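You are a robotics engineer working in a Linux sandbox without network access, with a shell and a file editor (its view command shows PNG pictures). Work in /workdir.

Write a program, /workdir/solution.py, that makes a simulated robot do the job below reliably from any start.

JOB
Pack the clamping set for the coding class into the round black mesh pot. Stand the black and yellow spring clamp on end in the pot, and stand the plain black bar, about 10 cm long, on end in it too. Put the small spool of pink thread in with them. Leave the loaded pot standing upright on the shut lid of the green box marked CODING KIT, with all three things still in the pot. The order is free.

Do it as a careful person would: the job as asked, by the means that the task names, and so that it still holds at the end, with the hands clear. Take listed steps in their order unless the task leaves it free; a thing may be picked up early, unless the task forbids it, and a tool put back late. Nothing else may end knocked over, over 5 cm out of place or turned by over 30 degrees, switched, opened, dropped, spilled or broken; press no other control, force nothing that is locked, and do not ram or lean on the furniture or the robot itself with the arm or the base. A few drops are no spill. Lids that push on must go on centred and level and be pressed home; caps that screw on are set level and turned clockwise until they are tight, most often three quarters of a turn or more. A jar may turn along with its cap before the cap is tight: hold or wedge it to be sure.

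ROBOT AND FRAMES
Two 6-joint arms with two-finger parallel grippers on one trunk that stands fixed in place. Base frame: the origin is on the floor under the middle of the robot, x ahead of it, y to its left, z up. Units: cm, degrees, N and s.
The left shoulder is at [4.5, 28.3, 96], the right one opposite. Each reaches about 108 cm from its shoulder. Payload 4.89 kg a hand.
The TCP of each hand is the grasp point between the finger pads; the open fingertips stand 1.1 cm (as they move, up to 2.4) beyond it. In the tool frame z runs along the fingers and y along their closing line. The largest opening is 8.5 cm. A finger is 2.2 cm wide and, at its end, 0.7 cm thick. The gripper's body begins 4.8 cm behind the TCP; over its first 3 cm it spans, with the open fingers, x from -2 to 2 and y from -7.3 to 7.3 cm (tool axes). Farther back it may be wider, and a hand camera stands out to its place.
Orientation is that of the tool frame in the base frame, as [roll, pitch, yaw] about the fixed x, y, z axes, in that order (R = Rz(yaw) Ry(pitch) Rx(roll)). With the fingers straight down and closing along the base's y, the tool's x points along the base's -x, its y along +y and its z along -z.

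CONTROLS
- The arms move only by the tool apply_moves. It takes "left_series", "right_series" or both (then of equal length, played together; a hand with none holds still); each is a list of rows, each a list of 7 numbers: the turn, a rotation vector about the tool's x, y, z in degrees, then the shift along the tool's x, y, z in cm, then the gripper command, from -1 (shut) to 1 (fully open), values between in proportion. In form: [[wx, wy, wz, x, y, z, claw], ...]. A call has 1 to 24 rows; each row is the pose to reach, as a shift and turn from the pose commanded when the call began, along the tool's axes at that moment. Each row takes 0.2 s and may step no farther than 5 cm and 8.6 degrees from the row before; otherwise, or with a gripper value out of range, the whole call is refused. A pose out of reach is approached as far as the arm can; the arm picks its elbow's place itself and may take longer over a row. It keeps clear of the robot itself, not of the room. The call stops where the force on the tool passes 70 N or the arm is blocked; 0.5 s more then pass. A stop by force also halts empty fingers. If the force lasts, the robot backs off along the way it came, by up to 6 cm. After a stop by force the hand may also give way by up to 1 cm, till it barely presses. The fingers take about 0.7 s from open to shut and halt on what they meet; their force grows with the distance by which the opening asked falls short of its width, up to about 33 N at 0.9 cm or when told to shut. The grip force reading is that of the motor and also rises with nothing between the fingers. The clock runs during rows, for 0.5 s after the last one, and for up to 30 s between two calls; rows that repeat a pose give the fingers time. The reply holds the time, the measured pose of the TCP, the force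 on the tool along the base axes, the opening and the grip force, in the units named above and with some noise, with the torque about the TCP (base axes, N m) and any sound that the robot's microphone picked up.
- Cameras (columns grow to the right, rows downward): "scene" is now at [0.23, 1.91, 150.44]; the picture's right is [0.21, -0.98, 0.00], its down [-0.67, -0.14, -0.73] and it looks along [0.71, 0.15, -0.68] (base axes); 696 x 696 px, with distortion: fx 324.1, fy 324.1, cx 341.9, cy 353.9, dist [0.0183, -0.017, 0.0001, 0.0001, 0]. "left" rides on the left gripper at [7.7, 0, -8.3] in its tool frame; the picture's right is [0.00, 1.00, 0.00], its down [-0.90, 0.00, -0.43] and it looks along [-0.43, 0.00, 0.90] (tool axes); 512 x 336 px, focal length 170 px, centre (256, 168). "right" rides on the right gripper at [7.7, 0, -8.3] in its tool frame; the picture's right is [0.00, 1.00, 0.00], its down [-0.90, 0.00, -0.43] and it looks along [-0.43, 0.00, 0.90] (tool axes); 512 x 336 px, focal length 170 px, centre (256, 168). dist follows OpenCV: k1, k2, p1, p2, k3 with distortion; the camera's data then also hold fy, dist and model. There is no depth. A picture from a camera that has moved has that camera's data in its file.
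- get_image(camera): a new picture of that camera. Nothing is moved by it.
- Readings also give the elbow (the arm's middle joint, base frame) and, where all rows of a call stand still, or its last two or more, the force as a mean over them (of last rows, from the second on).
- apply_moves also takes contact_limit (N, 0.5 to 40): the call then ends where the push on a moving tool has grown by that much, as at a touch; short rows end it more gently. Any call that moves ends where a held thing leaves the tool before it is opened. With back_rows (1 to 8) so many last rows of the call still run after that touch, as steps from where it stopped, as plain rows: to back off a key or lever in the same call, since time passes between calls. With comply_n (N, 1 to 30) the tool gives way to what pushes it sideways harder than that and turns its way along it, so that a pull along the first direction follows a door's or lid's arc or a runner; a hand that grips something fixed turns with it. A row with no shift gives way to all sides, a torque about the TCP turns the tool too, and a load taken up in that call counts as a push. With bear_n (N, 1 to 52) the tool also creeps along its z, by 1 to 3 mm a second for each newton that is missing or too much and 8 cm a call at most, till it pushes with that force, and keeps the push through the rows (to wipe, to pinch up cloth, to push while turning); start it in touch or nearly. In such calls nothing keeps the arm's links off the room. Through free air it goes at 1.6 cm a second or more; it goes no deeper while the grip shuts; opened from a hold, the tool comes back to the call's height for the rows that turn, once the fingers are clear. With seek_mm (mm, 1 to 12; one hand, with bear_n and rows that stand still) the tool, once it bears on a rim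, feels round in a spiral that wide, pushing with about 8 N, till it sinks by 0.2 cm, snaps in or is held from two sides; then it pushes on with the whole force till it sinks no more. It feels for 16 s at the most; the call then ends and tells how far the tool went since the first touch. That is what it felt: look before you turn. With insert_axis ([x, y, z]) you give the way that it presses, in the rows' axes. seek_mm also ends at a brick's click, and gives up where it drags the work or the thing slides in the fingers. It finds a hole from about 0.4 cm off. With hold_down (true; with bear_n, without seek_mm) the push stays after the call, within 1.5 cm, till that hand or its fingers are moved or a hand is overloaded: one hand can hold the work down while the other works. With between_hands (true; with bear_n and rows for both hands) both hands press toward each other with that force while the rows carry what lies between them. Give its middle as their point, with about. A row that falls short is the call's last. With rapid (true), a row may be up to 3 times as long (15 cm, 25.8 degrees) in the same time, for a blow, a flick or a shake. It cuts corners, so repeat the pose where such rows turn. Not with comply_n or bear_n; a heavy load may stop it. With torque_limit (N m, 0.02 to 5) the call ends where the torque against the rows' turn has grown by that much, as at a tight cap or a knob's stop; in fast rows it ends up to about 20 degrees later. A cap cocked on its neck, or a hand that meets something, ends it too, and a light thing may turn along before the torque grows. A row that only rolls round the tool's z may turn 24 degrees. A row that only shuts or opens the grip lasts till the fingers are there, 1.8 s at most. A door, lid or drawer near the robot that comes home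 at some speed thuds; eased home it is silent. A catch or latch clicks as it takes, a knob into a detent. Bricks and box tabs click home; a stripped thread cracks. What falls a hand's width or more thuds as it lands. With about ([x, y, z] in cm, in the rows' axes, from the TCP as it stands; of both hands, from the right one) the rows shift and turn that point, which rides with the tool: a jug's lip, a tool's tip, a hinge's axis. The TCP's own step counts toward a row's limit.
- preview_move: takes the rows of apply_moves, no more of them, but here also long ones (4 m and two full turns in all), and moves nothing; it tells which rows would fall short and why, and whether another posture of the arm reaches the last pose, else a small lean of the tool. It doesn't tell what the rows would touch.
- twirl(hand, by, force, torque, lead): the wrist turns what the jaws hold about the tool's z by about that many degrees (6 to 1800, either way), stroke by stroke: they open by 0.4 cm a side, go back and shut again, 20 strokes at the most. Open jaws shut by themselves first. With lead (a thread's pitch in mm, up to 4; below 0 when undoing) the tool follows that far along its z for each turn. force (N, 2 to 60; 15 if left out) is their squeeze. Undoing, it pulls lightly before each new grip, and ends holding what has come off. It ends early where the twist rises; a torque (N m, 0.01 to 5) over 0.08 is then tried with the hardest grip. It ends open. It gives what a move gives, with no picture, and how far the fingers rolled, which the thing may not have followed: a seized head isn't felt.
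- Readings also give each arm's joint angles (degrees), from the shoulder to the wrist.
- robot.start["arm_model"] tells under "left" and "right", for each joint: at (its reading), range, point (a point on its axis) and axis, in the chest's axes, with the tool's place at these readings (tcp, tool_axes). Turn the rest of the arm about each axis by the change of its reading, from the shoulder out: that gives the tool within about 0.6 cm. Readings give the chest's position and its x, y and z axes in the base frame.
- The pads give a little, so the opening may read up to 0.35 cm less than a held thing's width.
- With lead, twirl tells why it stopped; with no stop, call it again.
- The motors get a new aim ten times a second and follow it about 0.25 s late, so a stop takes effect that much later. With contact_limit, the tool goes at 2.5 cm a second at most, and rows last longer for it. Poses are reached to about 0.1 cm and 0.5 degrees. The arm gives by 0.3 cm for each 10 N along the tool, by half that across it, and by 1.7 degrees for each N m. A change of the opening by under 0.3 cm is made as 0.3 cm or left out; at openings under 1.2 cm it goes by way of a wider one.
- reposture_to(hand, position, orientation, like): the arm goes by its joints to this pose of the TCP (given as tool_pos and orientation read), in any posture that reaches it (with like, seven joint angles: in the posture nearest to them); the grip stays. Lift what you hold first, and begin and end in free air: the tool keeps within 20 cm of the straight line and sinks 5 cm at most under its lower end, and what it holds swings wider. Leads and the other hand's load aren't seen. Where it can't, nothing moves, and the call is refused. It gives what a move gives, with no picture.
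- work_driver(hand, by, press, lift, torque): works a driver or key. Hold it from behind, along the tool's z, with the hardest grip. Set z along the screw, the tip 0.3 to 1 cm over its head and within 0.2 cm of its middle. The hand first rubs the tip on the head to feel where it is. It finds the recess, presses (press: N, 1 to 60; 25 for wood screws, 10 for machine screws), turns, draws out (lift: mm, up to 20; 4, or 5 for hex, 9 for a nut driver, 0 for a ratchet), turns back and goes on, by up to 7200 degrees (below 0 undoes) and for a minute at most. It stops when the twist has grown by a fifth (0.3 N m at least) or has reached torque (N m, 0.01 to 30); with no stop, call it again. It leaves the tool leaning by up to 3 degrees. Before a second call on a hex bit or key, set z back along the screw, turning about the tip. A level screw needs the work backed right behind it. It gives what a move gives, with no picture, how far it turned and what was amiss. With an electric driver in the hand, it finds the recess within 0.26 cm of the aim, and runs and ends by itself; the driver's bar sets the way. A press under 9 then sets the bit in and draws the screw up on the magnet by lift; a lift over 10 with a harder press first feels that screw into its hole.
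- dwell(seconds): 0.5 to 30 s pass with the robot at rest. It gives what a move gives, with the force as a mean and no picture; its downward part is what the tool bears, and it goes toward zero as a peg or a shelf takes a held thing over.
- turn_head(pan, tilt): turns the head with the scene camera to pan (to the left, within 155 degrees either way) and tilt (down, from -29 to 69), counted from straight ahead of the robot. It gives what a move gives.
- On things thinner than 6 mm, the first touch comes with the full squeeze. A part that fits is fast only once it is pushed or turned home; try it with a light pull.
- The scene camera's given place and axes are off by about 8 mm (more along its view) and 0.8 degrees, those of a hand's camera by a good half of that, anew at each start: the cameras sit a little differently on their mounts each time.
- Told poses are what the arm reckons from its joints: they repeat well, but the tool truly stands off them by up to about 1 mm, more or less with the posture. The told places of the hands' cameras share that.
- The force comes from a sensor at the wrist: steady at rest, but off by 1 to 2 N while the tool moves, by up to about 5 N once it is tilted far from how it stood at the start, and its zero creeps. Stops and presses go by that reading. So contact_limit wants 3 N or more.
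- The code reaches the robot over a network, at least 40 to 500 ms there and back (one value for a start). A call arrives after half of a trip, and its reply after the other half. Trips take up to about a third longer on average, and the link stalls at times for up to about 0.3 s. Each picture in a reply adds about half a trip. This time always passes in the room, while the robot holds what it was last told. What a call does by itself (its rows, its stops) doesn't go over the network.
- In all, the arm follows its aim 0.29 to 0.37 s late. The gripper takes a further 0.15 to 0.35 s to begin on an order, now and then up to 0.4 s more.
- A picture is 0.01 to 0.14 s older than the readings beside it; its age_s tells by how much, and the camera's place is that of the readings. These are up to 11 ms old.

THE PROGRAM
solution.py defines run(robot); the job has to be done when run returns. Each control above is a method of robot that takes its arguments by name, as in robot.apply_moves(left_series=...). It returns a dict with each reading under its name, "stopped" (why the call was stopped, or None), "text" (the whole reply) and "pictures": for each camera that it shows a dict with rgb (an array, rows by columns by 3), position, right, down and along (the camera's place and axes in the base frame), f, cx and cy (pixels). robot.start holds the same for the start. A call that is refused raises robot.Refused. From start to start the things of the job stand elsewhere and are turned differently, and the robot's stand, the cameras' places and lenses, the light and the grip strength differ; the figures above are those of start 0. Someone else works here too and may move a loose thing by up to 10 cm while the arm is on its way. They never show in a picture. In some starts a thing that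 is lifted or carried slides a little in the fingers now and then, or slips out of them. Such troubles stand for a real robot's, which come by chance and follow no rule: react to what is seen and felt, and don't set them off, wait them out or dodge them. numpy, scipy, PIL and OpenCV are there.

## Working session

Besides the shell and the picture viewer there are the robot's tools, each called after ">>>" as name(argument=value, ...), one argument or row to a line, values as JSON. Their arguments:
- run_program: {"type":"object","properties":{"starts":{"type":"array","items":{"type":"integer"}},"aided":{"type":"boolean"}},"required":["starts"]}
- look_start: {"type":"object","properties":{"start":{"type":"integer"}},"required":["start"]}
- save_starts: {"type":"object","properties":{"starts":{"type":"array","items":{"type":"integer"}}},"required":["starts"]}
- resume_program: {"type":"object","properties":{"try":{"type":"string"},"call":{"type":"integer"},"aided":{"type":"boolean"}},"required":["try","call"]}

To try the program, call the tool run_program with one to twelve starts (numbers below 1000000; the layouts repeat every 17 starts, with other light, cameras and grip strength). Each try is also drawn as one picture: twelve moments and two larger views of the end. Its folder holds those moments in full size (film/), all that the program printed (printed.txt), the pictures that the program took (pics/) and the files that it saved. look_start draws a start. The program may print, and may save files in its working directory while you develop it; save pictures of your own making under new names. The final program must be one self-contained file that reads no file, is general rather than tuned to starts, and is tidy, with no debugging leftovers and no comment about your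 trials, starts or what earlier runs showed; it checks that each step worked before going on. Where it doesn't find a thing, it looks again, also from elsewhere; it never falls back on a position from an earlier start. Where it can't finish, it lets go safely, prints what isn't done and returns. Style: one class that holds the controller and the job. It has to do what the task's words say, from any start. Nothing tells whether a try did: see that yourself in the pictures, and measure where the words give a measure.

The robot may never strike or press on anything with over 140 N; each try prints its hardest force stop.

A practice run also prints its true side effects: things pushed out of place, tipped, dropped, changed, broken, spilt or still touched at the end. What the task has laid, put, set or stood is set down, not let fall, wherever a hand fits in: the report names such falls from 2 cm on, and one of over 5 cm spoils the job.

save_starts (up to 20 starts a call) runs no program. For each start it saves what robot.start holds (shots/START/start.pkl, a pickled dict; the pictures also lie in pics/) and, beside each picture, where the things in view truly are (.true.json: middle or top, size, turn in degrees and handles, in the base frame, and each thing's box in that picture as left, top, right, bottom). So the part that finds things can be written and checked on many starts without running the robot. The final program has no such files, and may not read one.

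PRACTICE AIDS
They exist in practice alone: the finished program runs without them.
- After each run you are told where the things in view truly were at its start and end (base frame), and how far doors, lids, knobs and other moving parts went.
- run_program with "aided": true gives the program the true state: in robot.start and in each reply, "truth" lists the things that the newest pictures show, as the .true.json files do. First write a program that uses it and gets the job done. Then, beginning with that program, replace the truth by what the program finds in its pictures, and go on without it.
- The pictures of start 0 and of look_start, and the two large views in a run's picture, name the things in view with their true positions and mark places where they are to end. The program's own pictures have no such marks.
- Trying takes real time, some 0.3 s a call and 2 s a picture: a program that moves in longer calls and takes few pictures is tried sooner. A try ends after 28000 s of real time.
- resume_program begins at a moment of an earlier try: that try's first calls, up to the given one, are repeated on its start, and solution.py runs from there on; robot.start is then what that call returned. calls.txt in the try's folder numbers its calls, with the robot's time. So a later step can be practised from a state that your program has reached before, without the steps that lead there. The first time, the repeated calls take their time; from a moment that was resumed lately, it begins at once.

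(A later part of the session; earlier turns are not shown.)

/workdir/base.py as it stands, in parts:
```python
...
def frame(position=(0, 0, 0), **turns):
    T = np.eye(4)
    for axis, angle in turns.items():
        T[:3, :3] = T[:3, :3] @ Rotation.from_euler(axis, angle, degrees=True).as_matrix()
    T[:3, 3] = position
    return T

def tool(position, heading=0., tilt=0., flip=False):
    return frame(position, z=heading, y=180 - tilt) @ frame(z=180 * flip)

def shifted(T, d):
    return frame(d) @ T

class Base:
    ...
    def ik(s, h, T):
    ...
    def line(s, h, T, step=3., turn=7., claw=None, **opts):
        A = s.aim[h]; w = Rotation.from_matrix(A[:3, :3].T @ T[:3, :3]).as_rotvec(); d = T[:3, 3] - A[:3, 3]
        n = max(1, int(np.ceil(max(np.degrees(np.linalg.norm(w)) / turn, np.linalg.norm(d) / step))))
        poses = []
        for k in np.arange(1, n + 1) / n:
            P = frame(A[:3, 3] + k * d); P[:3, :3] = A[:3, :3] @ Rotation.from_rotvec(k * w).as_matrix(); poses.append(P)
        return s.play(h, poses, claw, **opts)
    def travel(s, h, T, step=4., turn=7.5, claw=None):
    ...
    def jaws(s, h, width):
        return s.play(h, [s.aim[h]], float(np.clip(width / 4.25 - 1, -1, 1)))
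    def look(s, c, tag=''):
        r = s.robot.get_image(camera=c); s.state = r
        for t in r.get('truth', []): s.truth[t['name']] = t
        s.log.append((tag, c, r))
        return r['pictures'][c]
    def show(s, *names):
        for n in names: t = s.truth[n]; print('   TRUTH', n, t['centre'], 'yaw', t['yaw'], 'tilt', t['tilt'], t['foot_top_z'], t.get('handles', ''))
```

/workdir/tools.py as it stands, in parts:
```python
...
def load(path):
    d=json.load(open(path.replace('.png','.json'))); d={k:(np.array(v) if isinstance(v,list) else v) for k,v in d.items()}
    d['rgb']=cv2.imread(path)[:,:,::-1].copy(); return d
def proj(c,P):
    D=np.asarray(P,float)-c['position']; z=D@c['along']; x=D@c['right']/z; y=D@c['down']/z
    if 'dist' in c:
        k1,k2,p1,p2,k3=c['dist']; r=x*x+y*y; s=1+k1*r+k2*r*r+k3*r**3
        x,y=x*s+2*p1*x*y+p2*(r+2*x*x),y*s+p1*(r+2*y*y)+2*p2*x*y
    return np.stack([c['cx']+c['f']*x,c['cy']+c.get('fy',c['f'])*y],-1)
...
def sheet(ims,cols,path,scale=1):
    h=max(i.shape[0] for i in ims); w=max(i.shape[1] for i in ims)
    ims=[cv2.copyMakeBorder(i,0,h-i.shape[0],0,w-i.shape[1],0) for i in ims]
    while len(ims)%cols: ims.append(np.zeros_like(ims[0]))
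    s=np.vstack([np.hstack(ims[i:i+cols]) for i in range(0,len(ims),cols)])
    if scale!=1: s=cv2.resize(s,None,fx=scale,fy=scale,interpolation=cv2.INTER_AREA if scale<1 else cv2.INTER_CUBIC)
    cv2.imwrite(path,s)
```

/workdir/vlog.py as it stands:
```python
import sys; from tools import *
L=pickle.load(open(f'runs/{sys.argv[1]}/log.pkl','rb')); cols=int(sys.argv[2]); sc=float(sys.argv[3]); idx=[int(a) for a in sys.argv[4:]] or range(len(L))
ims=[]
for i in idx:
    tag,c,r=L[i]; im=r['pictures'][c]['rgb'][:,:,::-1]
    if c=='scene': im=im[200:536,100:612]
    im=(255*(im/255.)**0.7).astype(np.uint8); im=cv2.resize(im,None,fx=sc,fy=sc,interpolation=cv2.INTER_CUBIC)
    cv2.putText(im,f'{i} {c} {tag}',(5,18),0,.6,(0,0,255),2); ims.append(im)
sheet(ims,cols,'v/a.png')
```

View /workdir/v/a.png

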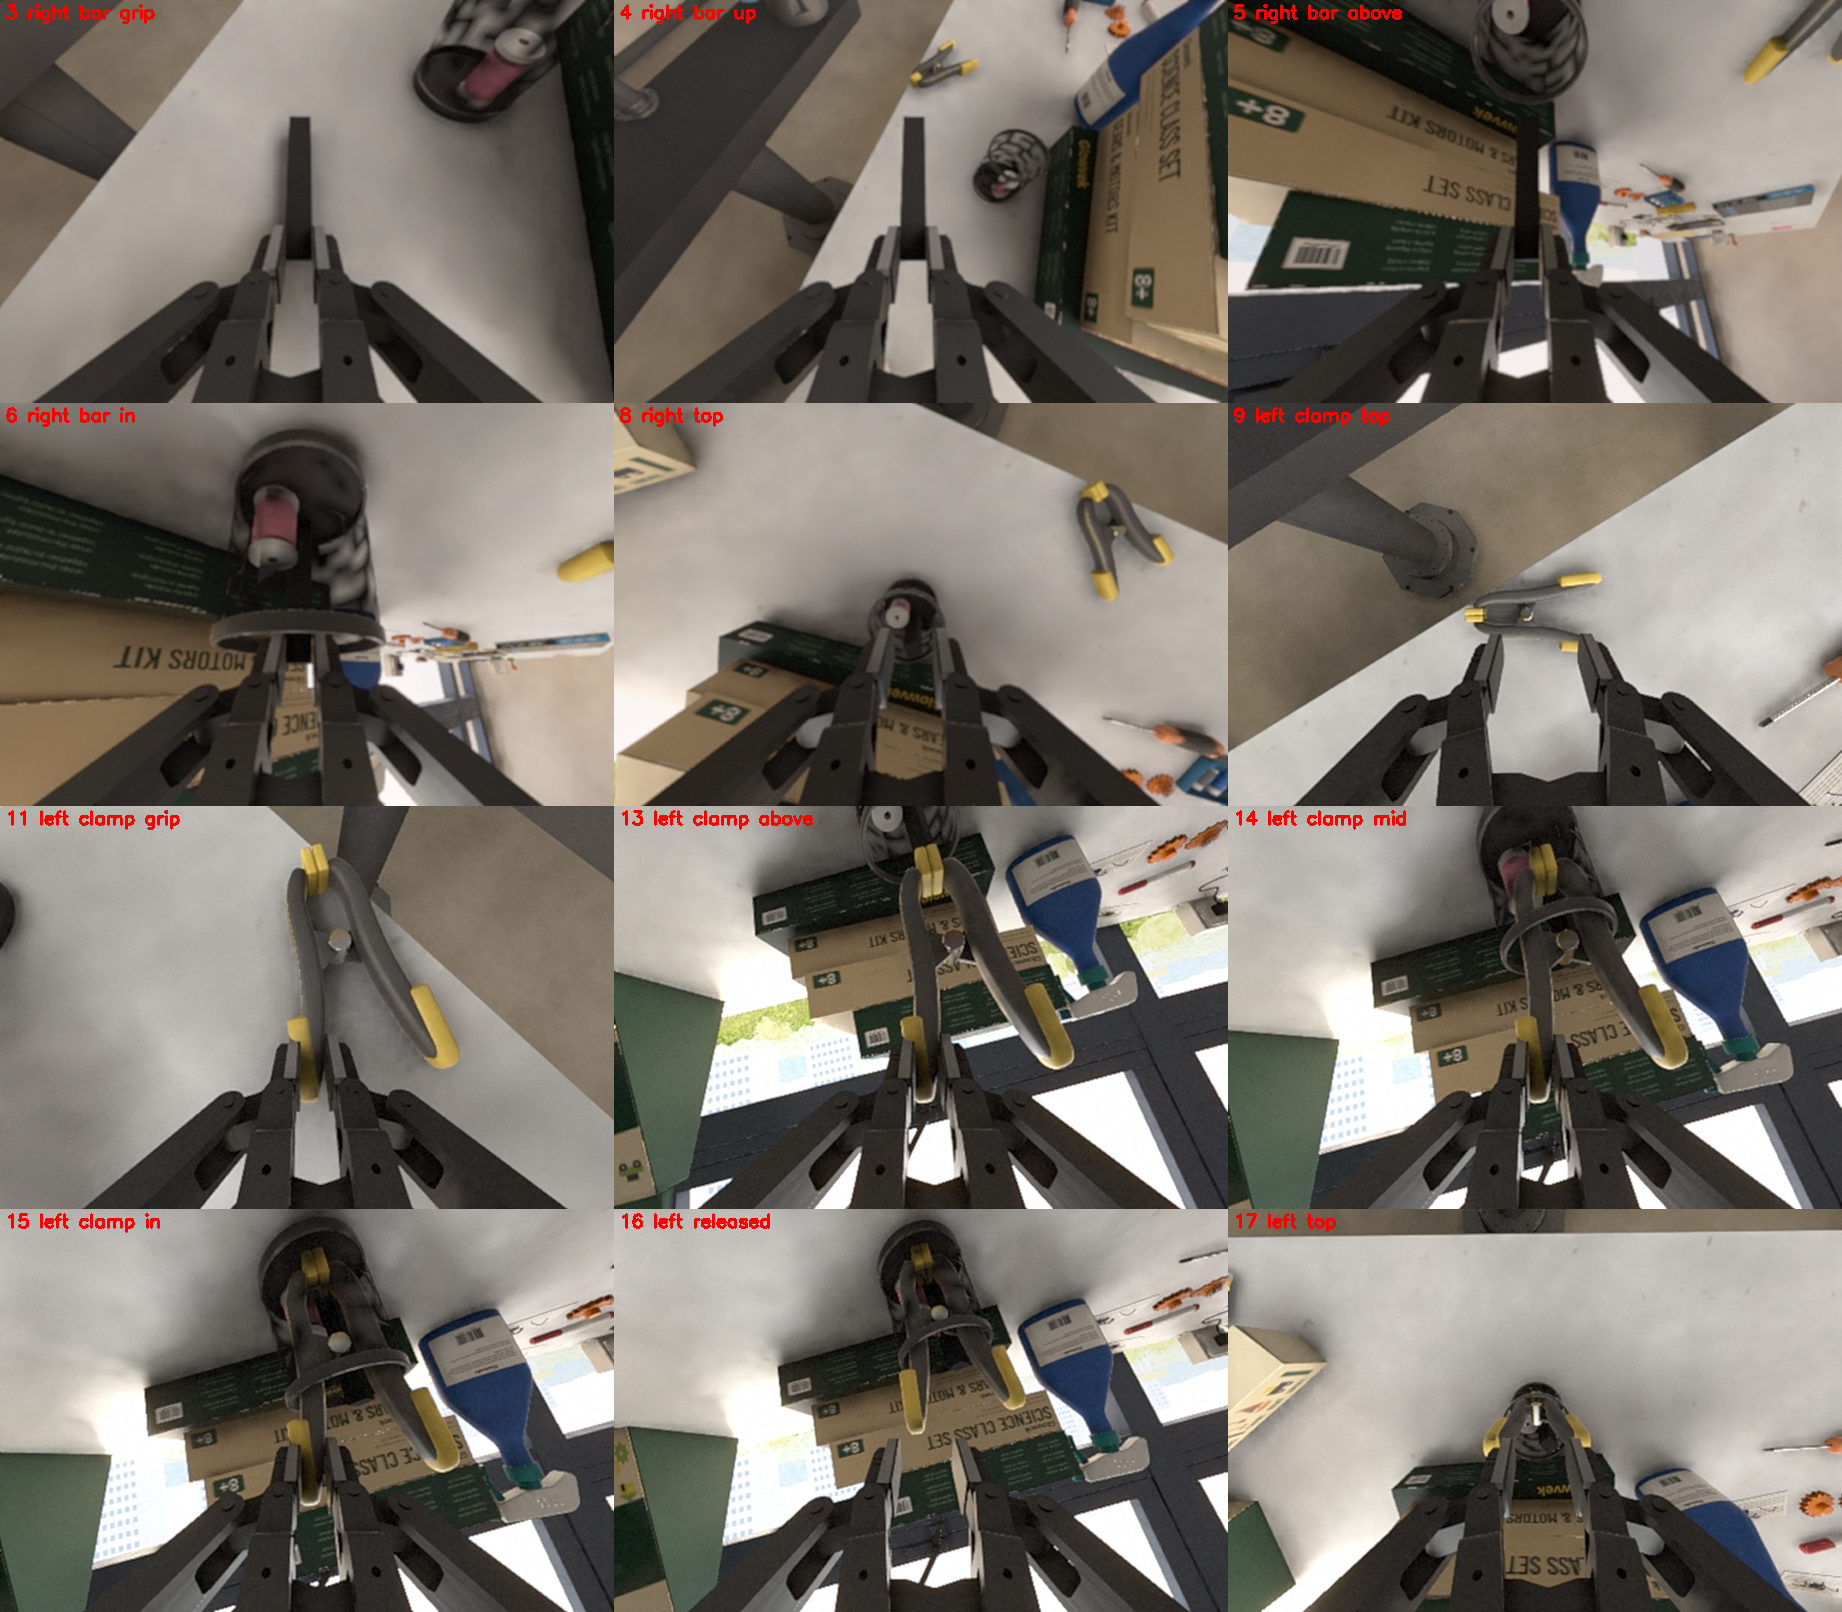

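```bash
cd /workdir; tail -1 runs/004_start0/calls.txt; cat > exp3.py <<'EOF'
def run(robot):
    j = Base(robot); L, R = 'left', 'right'; ALL = ('spring clamp', 'pen pot', 'black spacer bar', 'thread spool')
    j.jaws(L, 8.5); j.look(L)
    pot = np.array(j.truth['pen pot']['centre'])
    G = tool([pot[0], pot[1], 89.3], 0, 58) @ frame([0, 0, .3])
    j.travel(L, shifted(G @ frame([0, 0, -8]), [0, 0, 8])); j.line(L, G @ frame([0, 0, -8])); j.look(L, 'pre')
    j.line(L, G, .5, contact_limit=4); j.look(L, 'at'); j.show(*ALL)
    j.jaws(L, 0); j.look(L, 'grip'); j.show(*ALL)
    print(robot.dwell(seconds=1)['left_contact_force'])
    j.line(L, shifted(G, [-4, 0, 29]), 2); j.look(L, 'up'); j.show(*ALL)
    print(robot.dwell(seconds=1)['left_contact_force'])
    d = np.array([89 - pot[0], 11.3 - pot[1], 25.2])
    j.line(L, shifted(G, d + [0, 0, 3]), 2); j.look(L, 'over'); j.show(*ALL)
    j.line(L, shifted(G, d + [0, 0, -1]), .2, contact_limit=4); j.look(L, 'down'); j.show(*ALL)
    j.jaws(L, 8.5); j.line(L, j.aim[L] @ frame([0, 0, -10]), 1); j.look(L, 'off'); j.show(*ALL)
    j.travel(L, tool([50, 30, 125])); j.look('scene')
    j.travel(L, tool([30, 5, 135], 90)); j.state = robot.turn_head(pan=5, tilt=15); j.look('scene')
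    j.jaws(L, 2.8); j.travel(L, tool([30, 5, 135], 0)); j.look('scene')
    pickle.dump(j.log, open('log.pkl', 'wb'))
EOF
cat base.py exp3.py > solution.py
```

```text
80 151.6 s get_image
```

>>> resume_program(
  try="004_start0",
  call=80,
  aided=true,
)

```text
start 0: the program ran to its end; ended at 203 s after 28 calls; force stops 0; side effects: none; picture: runs/005_start0/film.png
truly, at the start (base frame, cm): thread spool middle [53.9, 17.3, 83.6], turned -173.0 degrees; pen pot middle [68.0, 9.0, 86.4], turned 110.0 degrees; spring clamp middle [51.9, 29.7, 82.7], turned -121.0 degrees; black spacer bar middle [58.9, -5.3, 82.4], turned -159.0 degrees; kit box middle [92.0, 11.3, 103.4], turned -91.0 degrees
truly, at the end (base frame, cm): thread spool middle [90.6, 9.6, 109.2], turned 174.0 degrees; pen pot middle [89.1, 11.2, 111.6], turned 106.0 degrees; spring clamp middle [86.6, 9.3, 118.4], turned -11.0 degrees; black spacer bar middle [91.4, 12.2, 112.1], turned -47.0 degrees; kit box middle [92.0, 11.3, 103.4], turned -91.0 degrees; light sensor pouch middle [49.9, -37.0, 82.2], turned -119.0 degrees; lamp pouch middle [45.6, -45.2, 82.3], turned -48.0 degrees; beeper pouch middle [51.6, -49.8, 82.2], turned -30.0 degrees; push switch pouch middle [56.2, -45.2, 82.4], turned -34.0 degrees; motor pack box middle [68.6, -35.4, 88.0], turned -51.0 degrees; fan pouch middle [52.0, -57.1, 83.6], turned -60.0 degrees; tilt sensor pouch middle [65.5, -38.0, 82.2], turned -42.0 degrees; dial pouch middle [52.0, -59.1, 82.2], turned -52.0 degrees; timer pouch middle [64.4, -53.6, 83.6], turned -48.0 degrees; servo pouch middle [64.8, -52.0, 82.2], turned -60.0 degrees
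truly, parts that move: science class set lid turns from 0 (shut) to 130 (open) degrees: -0 at the start, -0 to -0 on the way, -0 at the end; coding kit lid turns from 0 (shut) to 130 (open) degrees: -0 at the start, -0 to -0 on the way, -0 at the end; motors kit lid turns from 0 (shut) to 130 (open) degrees: -0 at the start, -0 to -0 on the way, -0 at the end; first circuits lid turns from 0 (shut) to 130 (open) degrees: -0 at the start, -0 to -0 on the way, -0 at the end; spray bottle trigger turns from 0 (shut) to 20 (open) degrees: -0 at the start, -0 to -0 on the way, -0 at the end; middle window handle turns from 0 (shut) to 110 (open) degrees: -0 at the start, -0 to -0 on the way, -0 at the end
lt 0 [81.9, 86.2] 
[1.0, 1.6, 0.3]
left t 169.7 at [64.66, 8.65, 118.08] err [ 0.01 -0.05 -0.06] [-0.1 -0.2  0.2] F [1.1, 1.1, -2.6] op 7.73 32.4  
   TRUTH spring clamp [62.2, 6.8, 122.3] yaw -12.0 tilt 109 [114.7, 129.9] [[61.3, 9.2, 125.7]]
   TRUTH pen pot [64.4, 8.7, 115.3] yaw 106.0 tilt 0 [110.4, 120.3] 
   TRUTH black spacer bar [66.8, 9.7, 115.8] yaw -47.0 tilt 90 [110.8, 120.8] 
   TRUTH thread spool [66.0, 7.1, 113.0] yaw 174.0 tilt 0 [110.8, 115.1] 
[0.9, 1.3, -2.8]
left t 175.7 at [89.27, 11.2, 117.3] err [ 0.02 -0.1  -0.04] [ 0.  -0.2  0.2] F [0.7, 1.7, -2.2] op 7.73 32.6  
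   TRUTH spring clamp [86.8, 9.4, 121.6] yaw -12.0 tilt 109 [114.0, 129.2] [[85.9, 11.8, 125.0]]
   TRUTH pen pot [89.1, 11.3, 114.6] yaw 106.0 tilt 0 [109.7, 119.5] 
   TRUTH black spacer bar [91.4, 12.2, 115.1] yaw -47.0 tilt 90 [110.1, 120.1] 
   TRUTH thread spool [90.6, 9.7, 112.3] yaw 174.0 tilt 0 [110.1, 114.4] 
left t 180.8 at [89.28, 11.17, 114.3] err [ 0.03 -0.13  0.96] [ 0.  -0.2  0.2] F [1.1, 1.1, 0.8] op 7.73 32.6 stopped in row 18 (left hand): the force on the tool changed by as much as was asked; the commanded pose now lies on the row's line, as far along as the tool got 
   TRUTH spring clamp [86.8, 9.3, 118.5] yaw -12.0 tilt 109 [111.0, 126.1] [[85.9, 11.7, 121.9]]
   TRUTH pen pot [89.1, 11.2, 111.6] yaw 106.0 tilt 0 [106.7, 116.5] 
   TRUTH black spacer bar [91.4, 12.2, 112.1] yaw -47.0 tilt 90 [107.1, 117.1] 
   TRUTH thread spool [90.6, 9.6, 109.2] yaw 174.0 tilt 0 [107.1, 111.4] 
left t 182.7 at [89.27, 11.17, 114.3] err [-0.01  0.    0.  ] [ 0.  0. -0.] F [0.4, 1.1, 0.3] op 8.51 0.0  
left t 185.7 at [80.74, 11.23, 119.59] err [-0.04  0.05  0.02] [ 0.  0. -0.] F [1.2, 1.3, 0.3] op 8.51 0.0  
   TRUTH spring clamp [86.6, 9.3, 118.4] yaw -11.0 tilt 111 [110.9, 126.0] [[85.6, 11.8, 121.8]]
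   TRUTH pen pot [89.1, 11.2, 111.6] yaw 106.0 tilt 0 [106.7, 116.5] 
   TRUTH black spacer bar [91.4, 12.2, 112.1] yaw -47.0 tilt 90 [107.1, 117.1] 
   TRUTH thread spool [90.6, 9.6, 109.2] yaw 174.0 tilt 0 [107.1, 111.4] 
left t 189.8 at [49.99, 29.94, 125.13] err [-0.01 -0.06  0.13] [-0.  -0.2 -0.1] F [-0.2, -0.4, -0.3] op 8.51 0.0  
left t 194.0 at [30.04, 4.96, 135.12] err [ 0.04 -0.04  0.12] [-0.1 -0.3 -0.2] F [0.4, 0.2, -0.2] op 8.51 0.1  
left t 198.3 at [30.04, 4.94, 135.11] err [ 0.04 -0.06  0.11] [-0.2 -0.2 -0. ] F [0.0, 0.1, 0.0] op 2.85 0.1  
left t 201.9 at [30.01, 4.94, 135.12] err [ 0.01 -0.06  0.12] [-0.2  0.1 -0.2] F [-0.1, -0.1, -0.3] op 2.85 0.0
```

```bash
cd /workdir; head -18 runs/005_start0/printed.txt | cut -c1-190; python3 vlog.py 005_start0 3 1.2 1 2 3 4 6 7; python3 -c "
from tools import *
L=pickle.load(open('runs/005_start0/log.pkl','rb'))
g=lambda im:(255*(im/255.)**0.5).astype(np.uint8)
ims=[]
for i,ax in ((9,'a'),(10,'b')):
    c=L[i][2]['pictures']['scene']; gy,gz=np.meshgrid(np.arange(15,-15,-.033),np.arange(26,-4,-.033))
    P=np.stack([np.full_like(gy,30),5+gy,135.1+gz],-1); m=proj(c,P).astype(np.float32)
    im=g(cv2.remap(c['rgb'][:,:,::-1].copy(),m[...,0],m[...,1],cv2.INTER_CUBIC))
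    for k in range(-14,15,2):
        x=int((15-k)/.033); cv2.line(im,(x,0),(x,999),(0,0,255) if k==0 else (200,200,0),1)
    for k in range(-4,26,2):
        y=int((26-k)/.033); cv2.line(im,(0,y),(999,y),(0,0,255) if k==0 else (200,200,0),1)
    ims.append(im)
a=cv2.imread('v/a.png'); sheet(ims,2,'v/b.png'); b=cv2.imread('v/b.png'); sheet([a,b],1,'v/a.png',.85)
"
```

```text
left t 150.6 at [65.96, 9.03, 108.27] err [ 0.   -0.01  0.  ] [-0.1  0.   0. ] F [0.0, -0.2, -0.3] op 8.51 0.1  
left t 154.3 at [61.87, 8.71, 101.36] err [-0.    0.01 -0.02] [ 0.1 -0.2  0.2] F [1.0, 1.1, 0.5] op 8.51 0.0  
left t 155.8 at [61.9, 8.73, 93.35] err [ 0.03  0.03 -0.03] [-0.  -0.2  0.2] F [1.0, 1.6, 0.7] op 8.51 0.2  
left t 160.6 at [68.67, 8.78, 89.14] err [ 0.02  0.08 -0.  ] [ 0.  -0.1  0.2] F [0.2, 1.4, 0.2] op 8.51 0.0  
   TRUTH spring clamp [66.1, 6.9, 93.3] yaw -12.0 tilt 110 [85.7, 100.9] [[65.1, 9.4, 96.7]]
   TRUTH pen pot [68.4, 8.8, 86.4] yaw 106.0 tilt 0 [81.5, 91.3] 
   TRUTH black spacer bar [70.7, 9.8, 86.9] yaw -48.0 tilt 90 [81.9, 91.9] 
   TRUTH thread spool [69.9, 7.2, 84.0] yaw 174.0 tilt 0 [81.9, 86.2] 
left t 163.3 at [68.72, 8.79, 89.12] err [ 0.07  0.09 -0.02] [-0.1 -0.2  0.2] F [1.2, 1.6, 0.4] op 7.73 32.5  
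   TRUTH spring clamp [66.3, 6.9, 93.4] yaw -12.0 tilt 109 [85.8, 100.9] [[65.4, 9.3, 96.8]]
   TRUTH pen pot [68.5, 8.8, 86.4] yaw 106.0 tilt 0 [81.5, 91.3] 
   TRUTH black spacer bar [70.8, 9.8, 86.9] yaw -47.0 tilt 90 [81.9, 91.9] 
   TRUTH thread spool [70.1, 7.2, 84.0] yaw 174.0 tilt 0 [81.9, 86.2] 
[1.0, 1.6, 0.3]
left t 169.7 at [64.66, 8.65, 118.08] err [ 0.01 -0.05 -0.06] [-0.1 -0.2  0.2] F [1.1, 1.1, -2.6] op 7.73 32.4  
   TRUTH spring clamp [62.2, 6.8, 122.3] yaw -12.0 tilt 109 [114.7, 129.9] [[61.3, 9.2, 125.7]]
   TRUTH pen pot [64.4, 8.7, 115.3] yaw 106.0 tilt 0 [110.4, 120.3] 
   TRUTH black spacer bar [66.8, 9.7, 115.8] yaw -47.0 tilt 90 [110.8, 120.8] 
```

View /workdir/v/a.png

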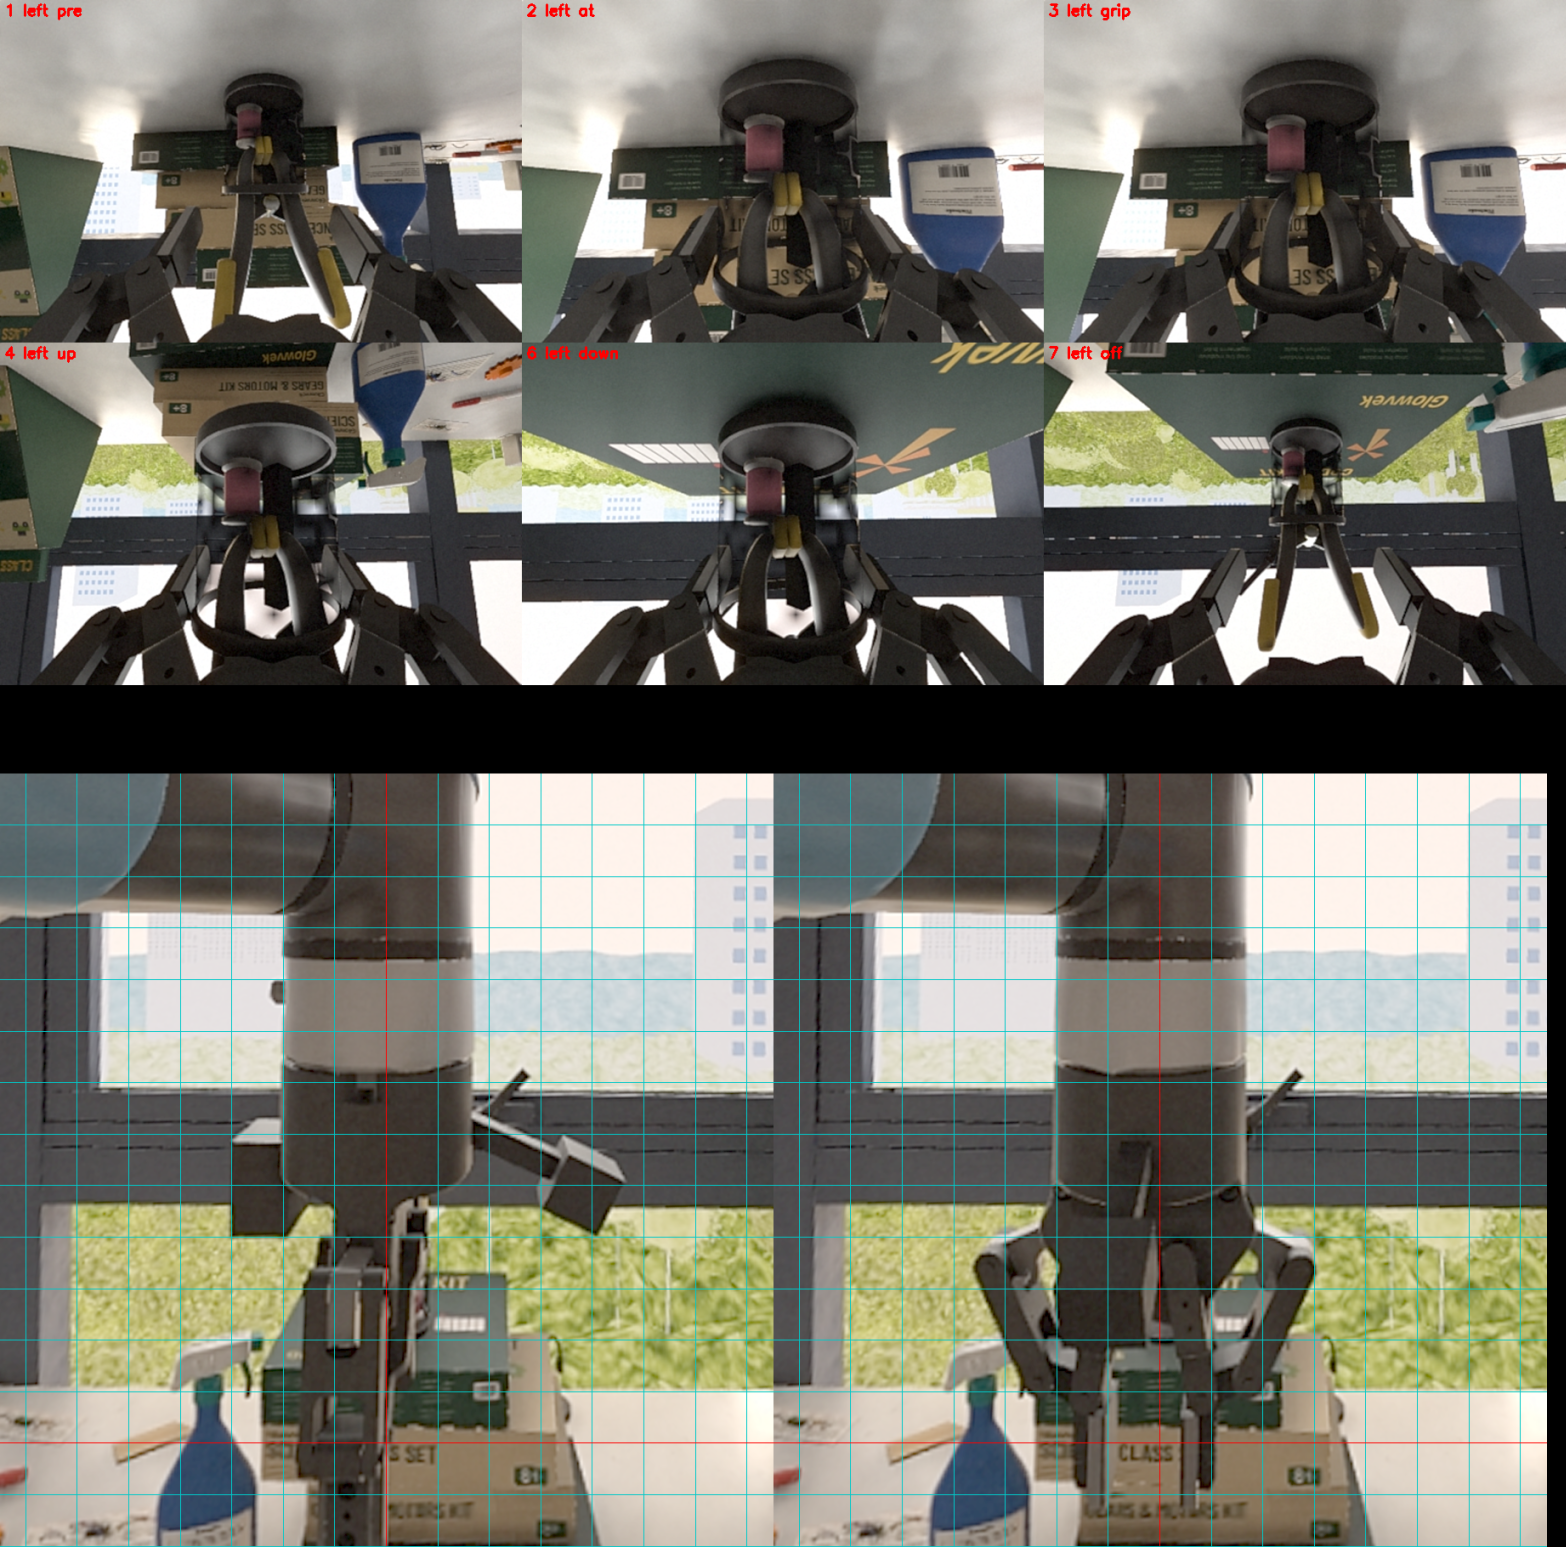

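```bash
cd /workdir
cat > exp4.py <<'EOF'
def run(robot):
    j = Base(robot); L, R = 'left', 'right'
    j.travel(R, tool([30, -48, 120]))
    for y in (55, 45, 35, 25, 15, 5, -5, -15, -25):
        j.travel(L, tool([55, y, 132], 0, 22)); j.look(L, 'B')
    for y in (-20, 0, 20, 40, 60):
        j.travel(L, tool([56, y, 116], 0, 0)); j.look(L, 'A')
    j.travel(L, tool([30, 48, 120])); j.look('scene', 'S')
    for y in (-20, 0, 20):
        j.travel(R, tool([56, y, 116], 0, 0)); j.look(R, 'A')
    pickle.dump(j.log, open('log.pkl', 'wb'))
EOF
sed -e 's/^            print(h, .t.,.*/            pass/' base.py > /tmp/b.py; cat /tmp/b.py exp4.py > solution.py
```

```text
(no output)
```

>>> run_program(
  starts=[0,3,4,6,9,15],
  aided=true,
)

```text
start 0: the program crashed; ended at 23 s after 17 calls; force stops 0; side effects: none; picture: runs/006_start0/film.png
truly, at the start (base frame, cm): thread spool middle [53.9, 17.3, 83.6], turned -173.0 degrees; pen pot middle [68.0, 9.0, 86.4], turned 110.0 degrees; spring clamp middle [51.9, 29.7, 82.7], turned -121.0 degrees; black spacer bar middle [58.9, -5.3, 82.4], turned -159.0 degrees; kit box middle [92.0, 11.3, 103.4], turned -91.0 degrees
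truly, at the end (base frame, cm): thread spool middle [53.9, 17.3, 83.6], turned -173.0 degrees; pen pot middle [68.0, 9.0, 86.4], turned 110.0 degrees; spring clamp middle [51.9, 29.7, 82.7], turned -121.0 degrees; black spacer bar middle [58.9, -5.3, 82.4], turned -159.0 degrees; kit box middle [92.0, 11.3, 103.4], turned -91.0 degrees; lamp pouch middle [45.6, -45.2, 82.3], turned -48.0 degrees; fan pouch middle [52.0, -57.1, 83.6], turned -60.0 degrees; beeper pouch middle [51.6, -49.8, 82.2], turned -30.0 degrees; light sensor pouch middle [49.9, -37.0, 82.2], turned -119.0 degrees
truly, parts that move: spray bottle trigger turns from 0 (shut) to 20 (open) degrees: -0 at the start, -0 to -0 on the way, -0 at the end
Traceback (most recent call last):
  File "solution.py", line 89, in run
    j.travel(L, tool([55, y, 132], 0, 22)); j.look(L, 'B')
    ~~~~~~~~^^^^^^^^^^^^^^^^^^^^^^^^^^^^^^
  File "solution.py", line 70, in travel
    P = [s.fk(h, a + (b - a) * k / n) for k in range(n + 1)]
                      ~~^~~
TypeError: unsupported operand type(s) for -: 'NoneType' and 'float'

start 3: the program crashed; ended at 16 s after 17 calls; force stops 0; side effects: none; picture: runs/006_start3/film.png
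truly, at the start (base frame, cm): thread spool middle [58.3, -13.4, 83.6], turned 70.0 degrees; pen pot middle [53.8, -6.2, 86.4], turned 177.0 degrees; spring clamp middle [57.2, 17.7, 82.7], turned -102.0 degrees; black spacer bar middle [53.9, -21.1, 82.4], turned -106.0 degrees; kit box middle [92.0, 1.3, 103.4], turned -91.0 degrees
truly, at the end (base frame, cm): thread spool middle [58.3, -13.4, 83.6], turned 70.0 degrees; pen pot middle [53.8, -6.2, 86.4], turned 177.0 degrees; spring clamp middle [57.2, 17.7, 82.7], turned -102.0 degrees; black spacer bar middle [53.9, -21.1, 82.4], turned -106.0 degrees; kit box middle [92.0, 1.3, 103.4], turned -91.0 degrees; lamp pouch middle [45.6, -55.2, 82.3], turned -48.0 degrees; light sensor pouch middle [49.9, -47.0, 82.2], turned -119.0 degrees
truly, parts that move: spray bottle trigger turns from 0 (shut) to 20 (open) degrees: -0 at the start, -0 to -0 on the way, -0 at the end
Traceback (most recent call last):
  File "solution.py", line 89, in run
    j.travel(L, tool([55, y, 132], 0, 22)); j.look(L, 'B')
    ~~~~~~~~^^^^^^^^^^^^^^^^^^^^^^^^^^^^^^
  File "solution.py", line 70, in travel
    P = [s.fk(h, a + (b - a) * k / n) for k in range(n + 1)]
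                      ~~^~~
TypeError: unsupported operand type(s) for -: 'NoneType' and 'float'

start 4: the program crashed; ended at 16 s after 17 calls; force stops 0; side effects: none; picture: runs/006_start4/film.png
truly, at the start (base frame, cm): thread spool middle [64.4, -8.7, 83.6], turned -145.0 degrees; pen pot middle [54.2, 17.1, 86.4], turned -94.0 degrees; spring clamp middle [58.3, 65.2, 82.7], turned 57.0 degrees; black spacer bar middle [69.4, 13.6, 82.4], turned -119.0 degrees; kit box middle [92.0, 11.3, 103.4], turned -91.0 degrees
truly, at the end (base frame, cm): thread spool middle [64.4, -8.7, 83.6], turned -145.0 degrees; pen pot middle [54.2, 17.1, 86.4], turned -94.0 degrees; black spacer bar middle [69.4, 13.6, 82.4], turned -119.0 degrees; kit box middle [92.0, 11.3, 103.4], turned -91.0 degrees; lamp pouch middle [45.6, -45.2, 82.3], turned -48.0 degrees; fan pouch middle [52.0, -57.1, 83.6], turned -60.0 degrees; beeper pouch middle [51.6, -49.8, 82.2], turned -30.0 degrees; light sensor pouch middle [49.9, -37.0, 82.2], turned -119.0 degrees
truly, parts that move: spray bottle trigger turns from 0 (shut) to 20 (open) degrees: -0 at the start, -0 to -0 on the way, -0 at the end; coding kit lid turns from 0 (shut) to 130 (open) degrees: -0 at the start, -0 to -0 on the way, -0 at the end
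Traceback (most recent call last):
  File "solution.py", line 89, in run
    j.travel(L, tool([55, y, 132], 0, 22)); j.look(L, 'B')
    ~~~~~~~~^^^^^^^^^^^^^^^^^^^^^^^^^^^^^^
  File "solution.py", line 70, in travel
    P = [s.fk(h, a + (b - a) * k / n) for k in range(n + 1)]
                      ~~^~~
TypeError: unsupported operand type(s) for -: 'NoneType' and 'float'

start 6: the program crashed; ended at 20 s after 17 calls; force stops 0; side effects: none; picture: runs/006_start6/film.png
truly, at the start (base frame, cm): thread spool middle [58.1, 10.4, 83.6], turned -81.0 degrees; pen pot middle [72.0, 5.5, 86.4], turned 160.0 degrees; spring clamp middle [72.5, 28.3, 82.7], turned -168.0 degrees; black spacer bar middle [55.0, -26.3, 82.4], turned 2.0 degrees; kit box middle [97.0, 6.3, 103.4], turned -91.0 degrees
truly, at the end (base frame, cm): thread spool middle [58.1, 10.4, 83.6], turned -81.0 degrees; pen pot middle [72.0, 5.5, 86.4], turned 160.0 degrees; spring clamp middle [72.5, 28.3, 82.7], turned -168.0 degrees; black spacer bar middle [55.0, -26.3, 82.4], turned 2.0 degrees; kit box middle [97.0, 6.3, 103.4], turned -91.0 degrees; lamp pouch middle [50.6, -50.2, 82.3], turned -48.0 degrees
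truly, parts that move: spray bottle trigger turns from 0 (shut) to 20 (open) degrees: -0 at the start, -0 to -0 on the way, -0 at the end
Traceback (most recent call last):
  File "solution.py", line 89, in run
    j.travel(L, tool([55, y, 132], 0, 22)); j.look(L, 'B')
    ~~~~~~~~^^^^^^^^^^^^^^^^^^^^^^^^^^^^^^
  File "solution.py", line 70, in travel
    P = [s.fk(h, a + (b - a) * k / n) for k in range(n + 1)]
                      ~~^~~
TypeError: unsupported operand type(s) for -: 'NoneType' and 'float'

start 9: the program crashed; ended at 20 s after 17 calls; force stops 0; side effects: none; picture: runs/006_start9/film.png
truly, at the start (base frame, cm): thread spool middle [47.5, -24.5, 83.6], turned -24.0 degrees; pen pot middle [50.0, 7.7, 86.4], turned -157.0 degrees; spring clamp middle [48.7, 40.7, 82.7], turned 42.0 degrees; black spacer bar middle [60.5, -5.2, 82.4], turned 133.0 degrees; kit box middle [87.0, 11.3, 103.4], turned -91.0 degrees; spray bottle trigger middle [79.0, 27.7, 104.0], turned to -0.0 degrees (shut 0.0, open 20.0)
truly, at the end (base frame, cm): thread spool middle [47.5, -24.5, 83.6], turned -24.0 degrees; pen pot middle [50.0, 7.7, 86.4], turned -157.0 degrees; spring clamp middle [48.7, 40.7, 82.7], turned 42.0 degrees; black spacer bar middle [60.5, -5.2, 82.4], turned 133.0 degrees; kit box middle [87.0, 11.3, 103.4], turned -91.0 degrees; lamp pouch middle [40.6, -45.2, 82.3], turned -48.0 degrees; fan pouch middle [47.0, -57.1, 83.6], turned -60.0 degrees; beeper pouch middle [46.6, -49.7, 82.2], turned -30.0 degrees; light sensor pouch middle [44.9, -37.0, 82.2], turned -119.0 degrees; dial pouch middle [47.0, -59.0, 82.2], turned -52.0 degrees; push switch pouch middle [51.2, -45.2, 82.4], turned -34.0 degrees
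truly, parts that move: spray bottle trigger turns from 0 (shut) to 20 (open) degrees: -0 at the start, -0 to -0 on the way, -0 at the end; coding kit lid turns from 0 (shut) to 130 (open) degrees: -0 at the start, -0 to -0 on the way, -0 at the end; science class set lid turns from 0 (shut) to 130 (open) degrees: -0 at the start, -0 to -0 on the way, -0 at the end
Traceback (most recent call last):
  File "solution.py", line 89, in run
    j.travel(L, tool([55, y, 132], 0, 22)); j.look(L, 'B')
    ~~~~~~~~^^^^^^^^^^^^^^^^^^^^^^^^^^^^^^
  File "solution.py", line 70, in travel
    P = [s.fk(h, a + (b - a) * k / n) for k in range(n + 1)]
                      ~~^~~
TypeError: unsupported operand type(s) for -: 'NoneType' and 'float'

start 15: the program crashed; ended at 18 s after 17 calls; force stops 0; side effects: none; picture: runs/006_start15/film.png
truly, at the start (base frame, cm): thread spool middle [75.6, 9.6, 83.6], turned 40.0 degrees; pen pot middle [73.5, -5.1, 86.4], turned 175.0 degrees; spring clamp middle [68.1, 23.4, 82.7], turned -9.0 degrees; black spacer bar middle [56.9, -4.7, 82.4], turned -99.0 degrees; kit box middle [97.0, 6.3, 103.4], turned -91.0 degrees
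truly, at the end (base frame, cm): thread spool middle [75.6, 9.6, 83.6], turned 40.0 degrees; pen pot middle [73.5, -5.1, 86.4], turned 175.0 degrees; spring clamp middle [68.1, 23.4, 82.7], turned -9.0 degrees; black spacer bar middle [56.9, -4.7, 82.4], turned -99.0 degrees; kit box middle [97.0, 6.3, 103.4], turned -91.0 degrees; lamp pouch middle [50.6, -50.2, 82.3], turned -48.0 degrees
truly, parts that move: spray bottle trigger turns from 0 (shut) to 20 (open) degrees: -0 at the start, -0 to -0 on the way, -0 at the end
Traceback (most recent call last):
  File "solution.py", line 89, in run
    j.travel(L, tool([55, y, 132], 0, 22)); j.look(L, 'B')
    ~~~~~~~~^^^^^^^^^^^^^^^^^^^^^^^^^^^^^^
  File "solution.py", line 70, in travel
    P = [s.fk(h, a + (b - a) * k / n) for k in range(n + 1)]
                      ~~^~~
TypeError: unsupported operand type(s) for -: 'NoneType' and 'float'
```

```bash
cd /workdir; cat > st1.py <<'EOF'
from tools import *
import glob, sys, time
def heightmap(views):
    X0,Y0,NX,NY=30,-70,90,160
    votes=np.zeros((NX,NY,50),int)
    G=[cv2.cvtColor(v['rgb'],cv2.COLOR_RGB2GRAY) for v in views]
    body=cv2.dilate((np.percentile(G,90,axis=0)<70).astype(np.uint8),np.ones((9,9)))>0
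    body[:190]=False
    sg=cv2.StereoSGBM_create(0,96,5,P1=8*25,P2=32*25,disp12MaxDiff=1,uniquenessRatio=12,speckleWindowSize=60,speckleRange=1,preFilterCap=31,mode=cv2.STEREO_SGBM_MODE_HH)
    dbg=[]
    for a,b in zip(views[1:],views):
        # b warped to a's rotation
        K=np.array([[a['f'],0,a['cx']-.5],[0,a['f'],a['cy']-.5],[0,0,1]])
        base=b['position']-a['position']; B=np.linalg.norm(base); r=base/B; d=np.cross(a['along'],r); d/=np.linalg.norm(d); Rn=np.array([r,d,np.cross(r,d)])
        ims=[]
        for v in (a,b):
            H=K@Rn@np.array([v['right'],v['down'],v['along']]).T@np.linalg.inv(K)
            g=(255*(cv2.GaussianBlur(v['rgb'],(0,0),.7)/255.)**.6).astype(np.uint8)
            ims.append(cv2.warpPerspective(g,H,(512,336)))
        disp=sg.compute(*[cv2.copyMakeBorder(i,0,0,96,0,cv2.BORDER_CONSTANT) for i in ims])[:,96:]/16.
        v,u=np.nonzero((disp>12)&~body); dd=disp[v,u]; ub=(u-dd).astype(int); ok=(ub>2)&~body[v,np.clip(ub,0,511)]
        u,v,dd=u[ok],v[ok],dd[ok]
        P=a['position']+(np.linalg.inv(K)@np.stack([u,v,np.ones_like(u)])*(a['f']*B/dd)).T@Rn
        I=np.floor(P-[X0,Y0,81.5]).astype(int); ok=((I>=0)&(I<votes.shape)).all(1)
        occ=np.zeros(votes.shape,bool); occ[tuple(I[ok].T)]=True
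        from scipy import ndimage
        votes+=ndimage.maximum_filter(occ,(1,1,3))
        dbg.append(cv2.applyColorMap(np.clip(disp*3,0,255).astype(np.uint8),cv2.COLORMAP_JET))
    solid=votes>=2
    return (solid*np.arange(50)).max(2),dbg
out=[]
for s in (0,3,4,6,9,15):
    V=[load(f) for f in sorted(glob.glob(f'runs/006_start{s}/pics/*left.png'))[1:]]
    t=time.time(); H,dbg=heightmap(V); print(time.time()-t)
    out.append(cv2.resize(cv2.applyColorMap(np.clip(H[::-1,::-1]*7,0,255).astype(np.uint8),cv2.COLORMAP_TURBO),None,fx=3.6,fy=3.6,interpolation=0))
    if s==0: out+= [V[2]['rgb'][:,:,::-1],V[5]['rgb'][:,:,::-1],dbg[4]]
sheet(out,3,'v/a.png')
EOF
python3 st1.py
```

```text
1.858415126800537
1.8536608219146729
1.6732044219970703
1.625450849533081
1.5869665145874023
1.670759916305542
```

View /workdir/v/a.png

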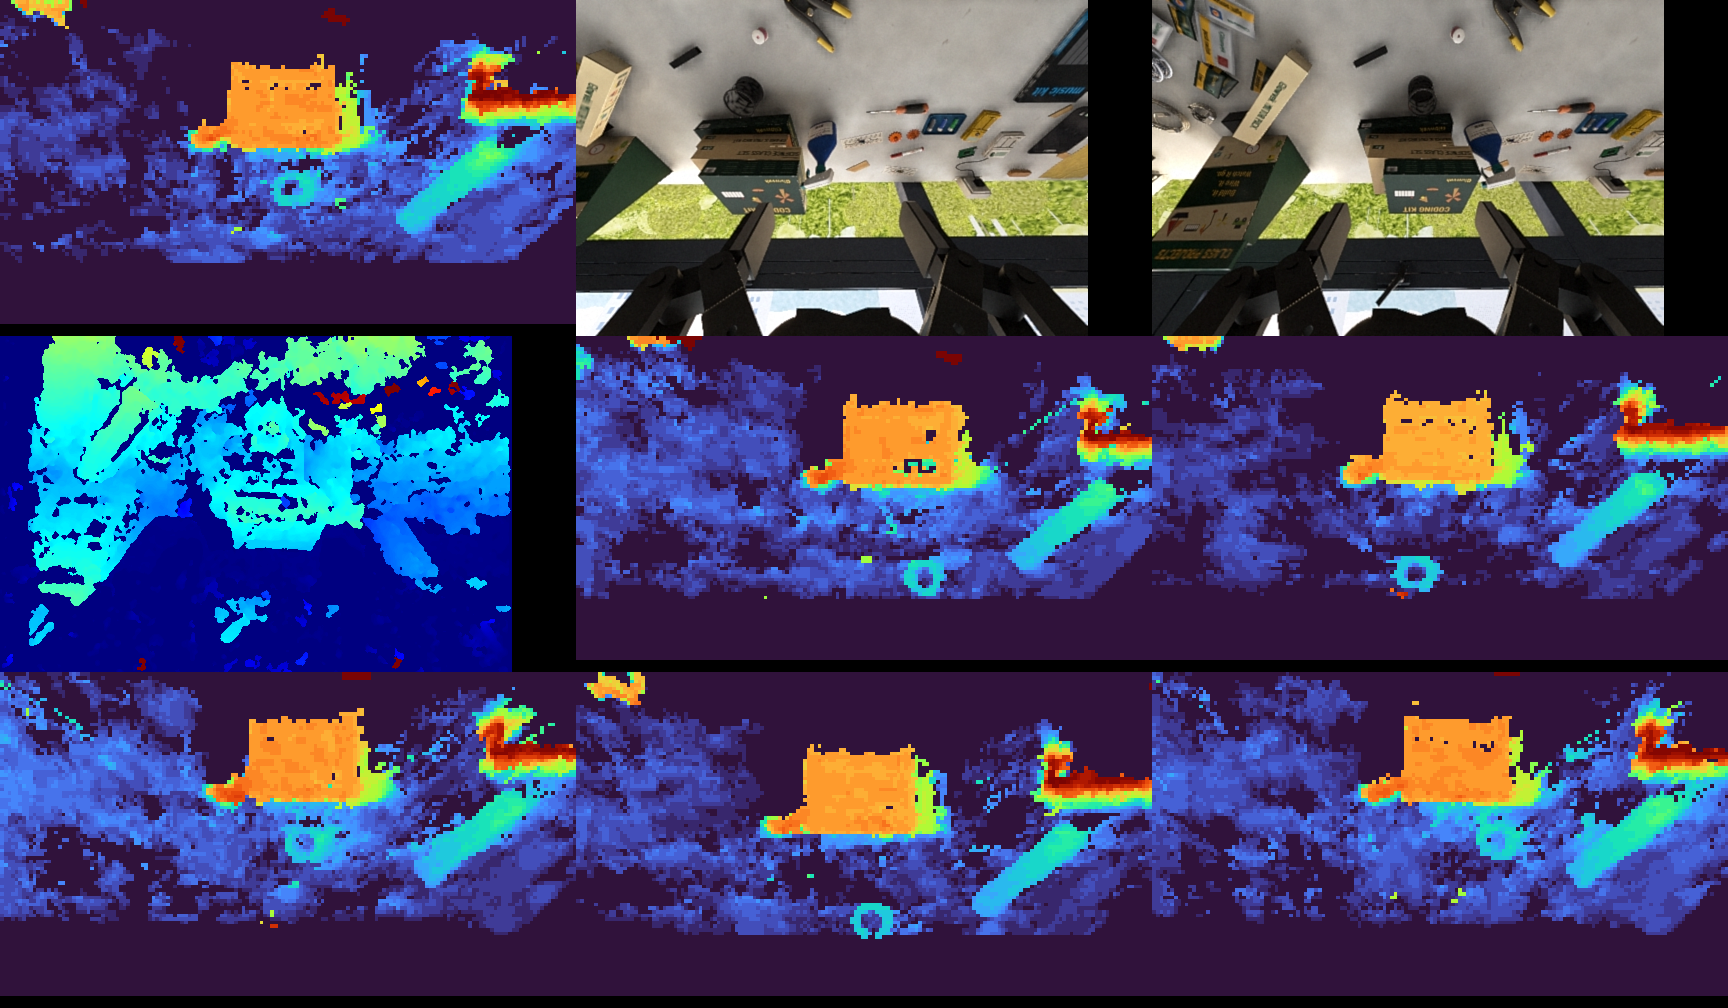

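```bash
cd /workdir
cat > exp4.py <<'EOF'
def run(robot):
    j = Base(robot); L, R = 'left', 'right'
    j.travel(R, tool([30, -48, 120]))
    for y in range(62, -19, -10):
        j.travel(L, tool([49, y, 131], 0, 18)); j.look(L, 'B')
    for y in (12, 30, 48):
        j.travel(L, tool([43, y, 112], 0, 0)); j.look(L, 'A')
    j.travel(L, tool([30, 48, 120]))
    for y in (-20, -5, 10):
        j.travel(R, tool([43, y, 112], 0, 0)); j.look(R, 'A')
    pickle.dump(j.log, open('log.pkl', 'wb'))
EOF
cat /tmp/b.py exp4.py > solution.py; python3 -c "
from base import *
print(Base.ik(0,'left',tool([49,-18,131],0,18)),Base.ik(0,'right',tool([43,10,112])))"
```

```text
[ 48.29321563  39.30458131  14.73987781  66.24268104 103.33826033
  46.86157891] [42.44636536 18.09176227 72.19883463 90.29059689 90.         42.44636536]
```

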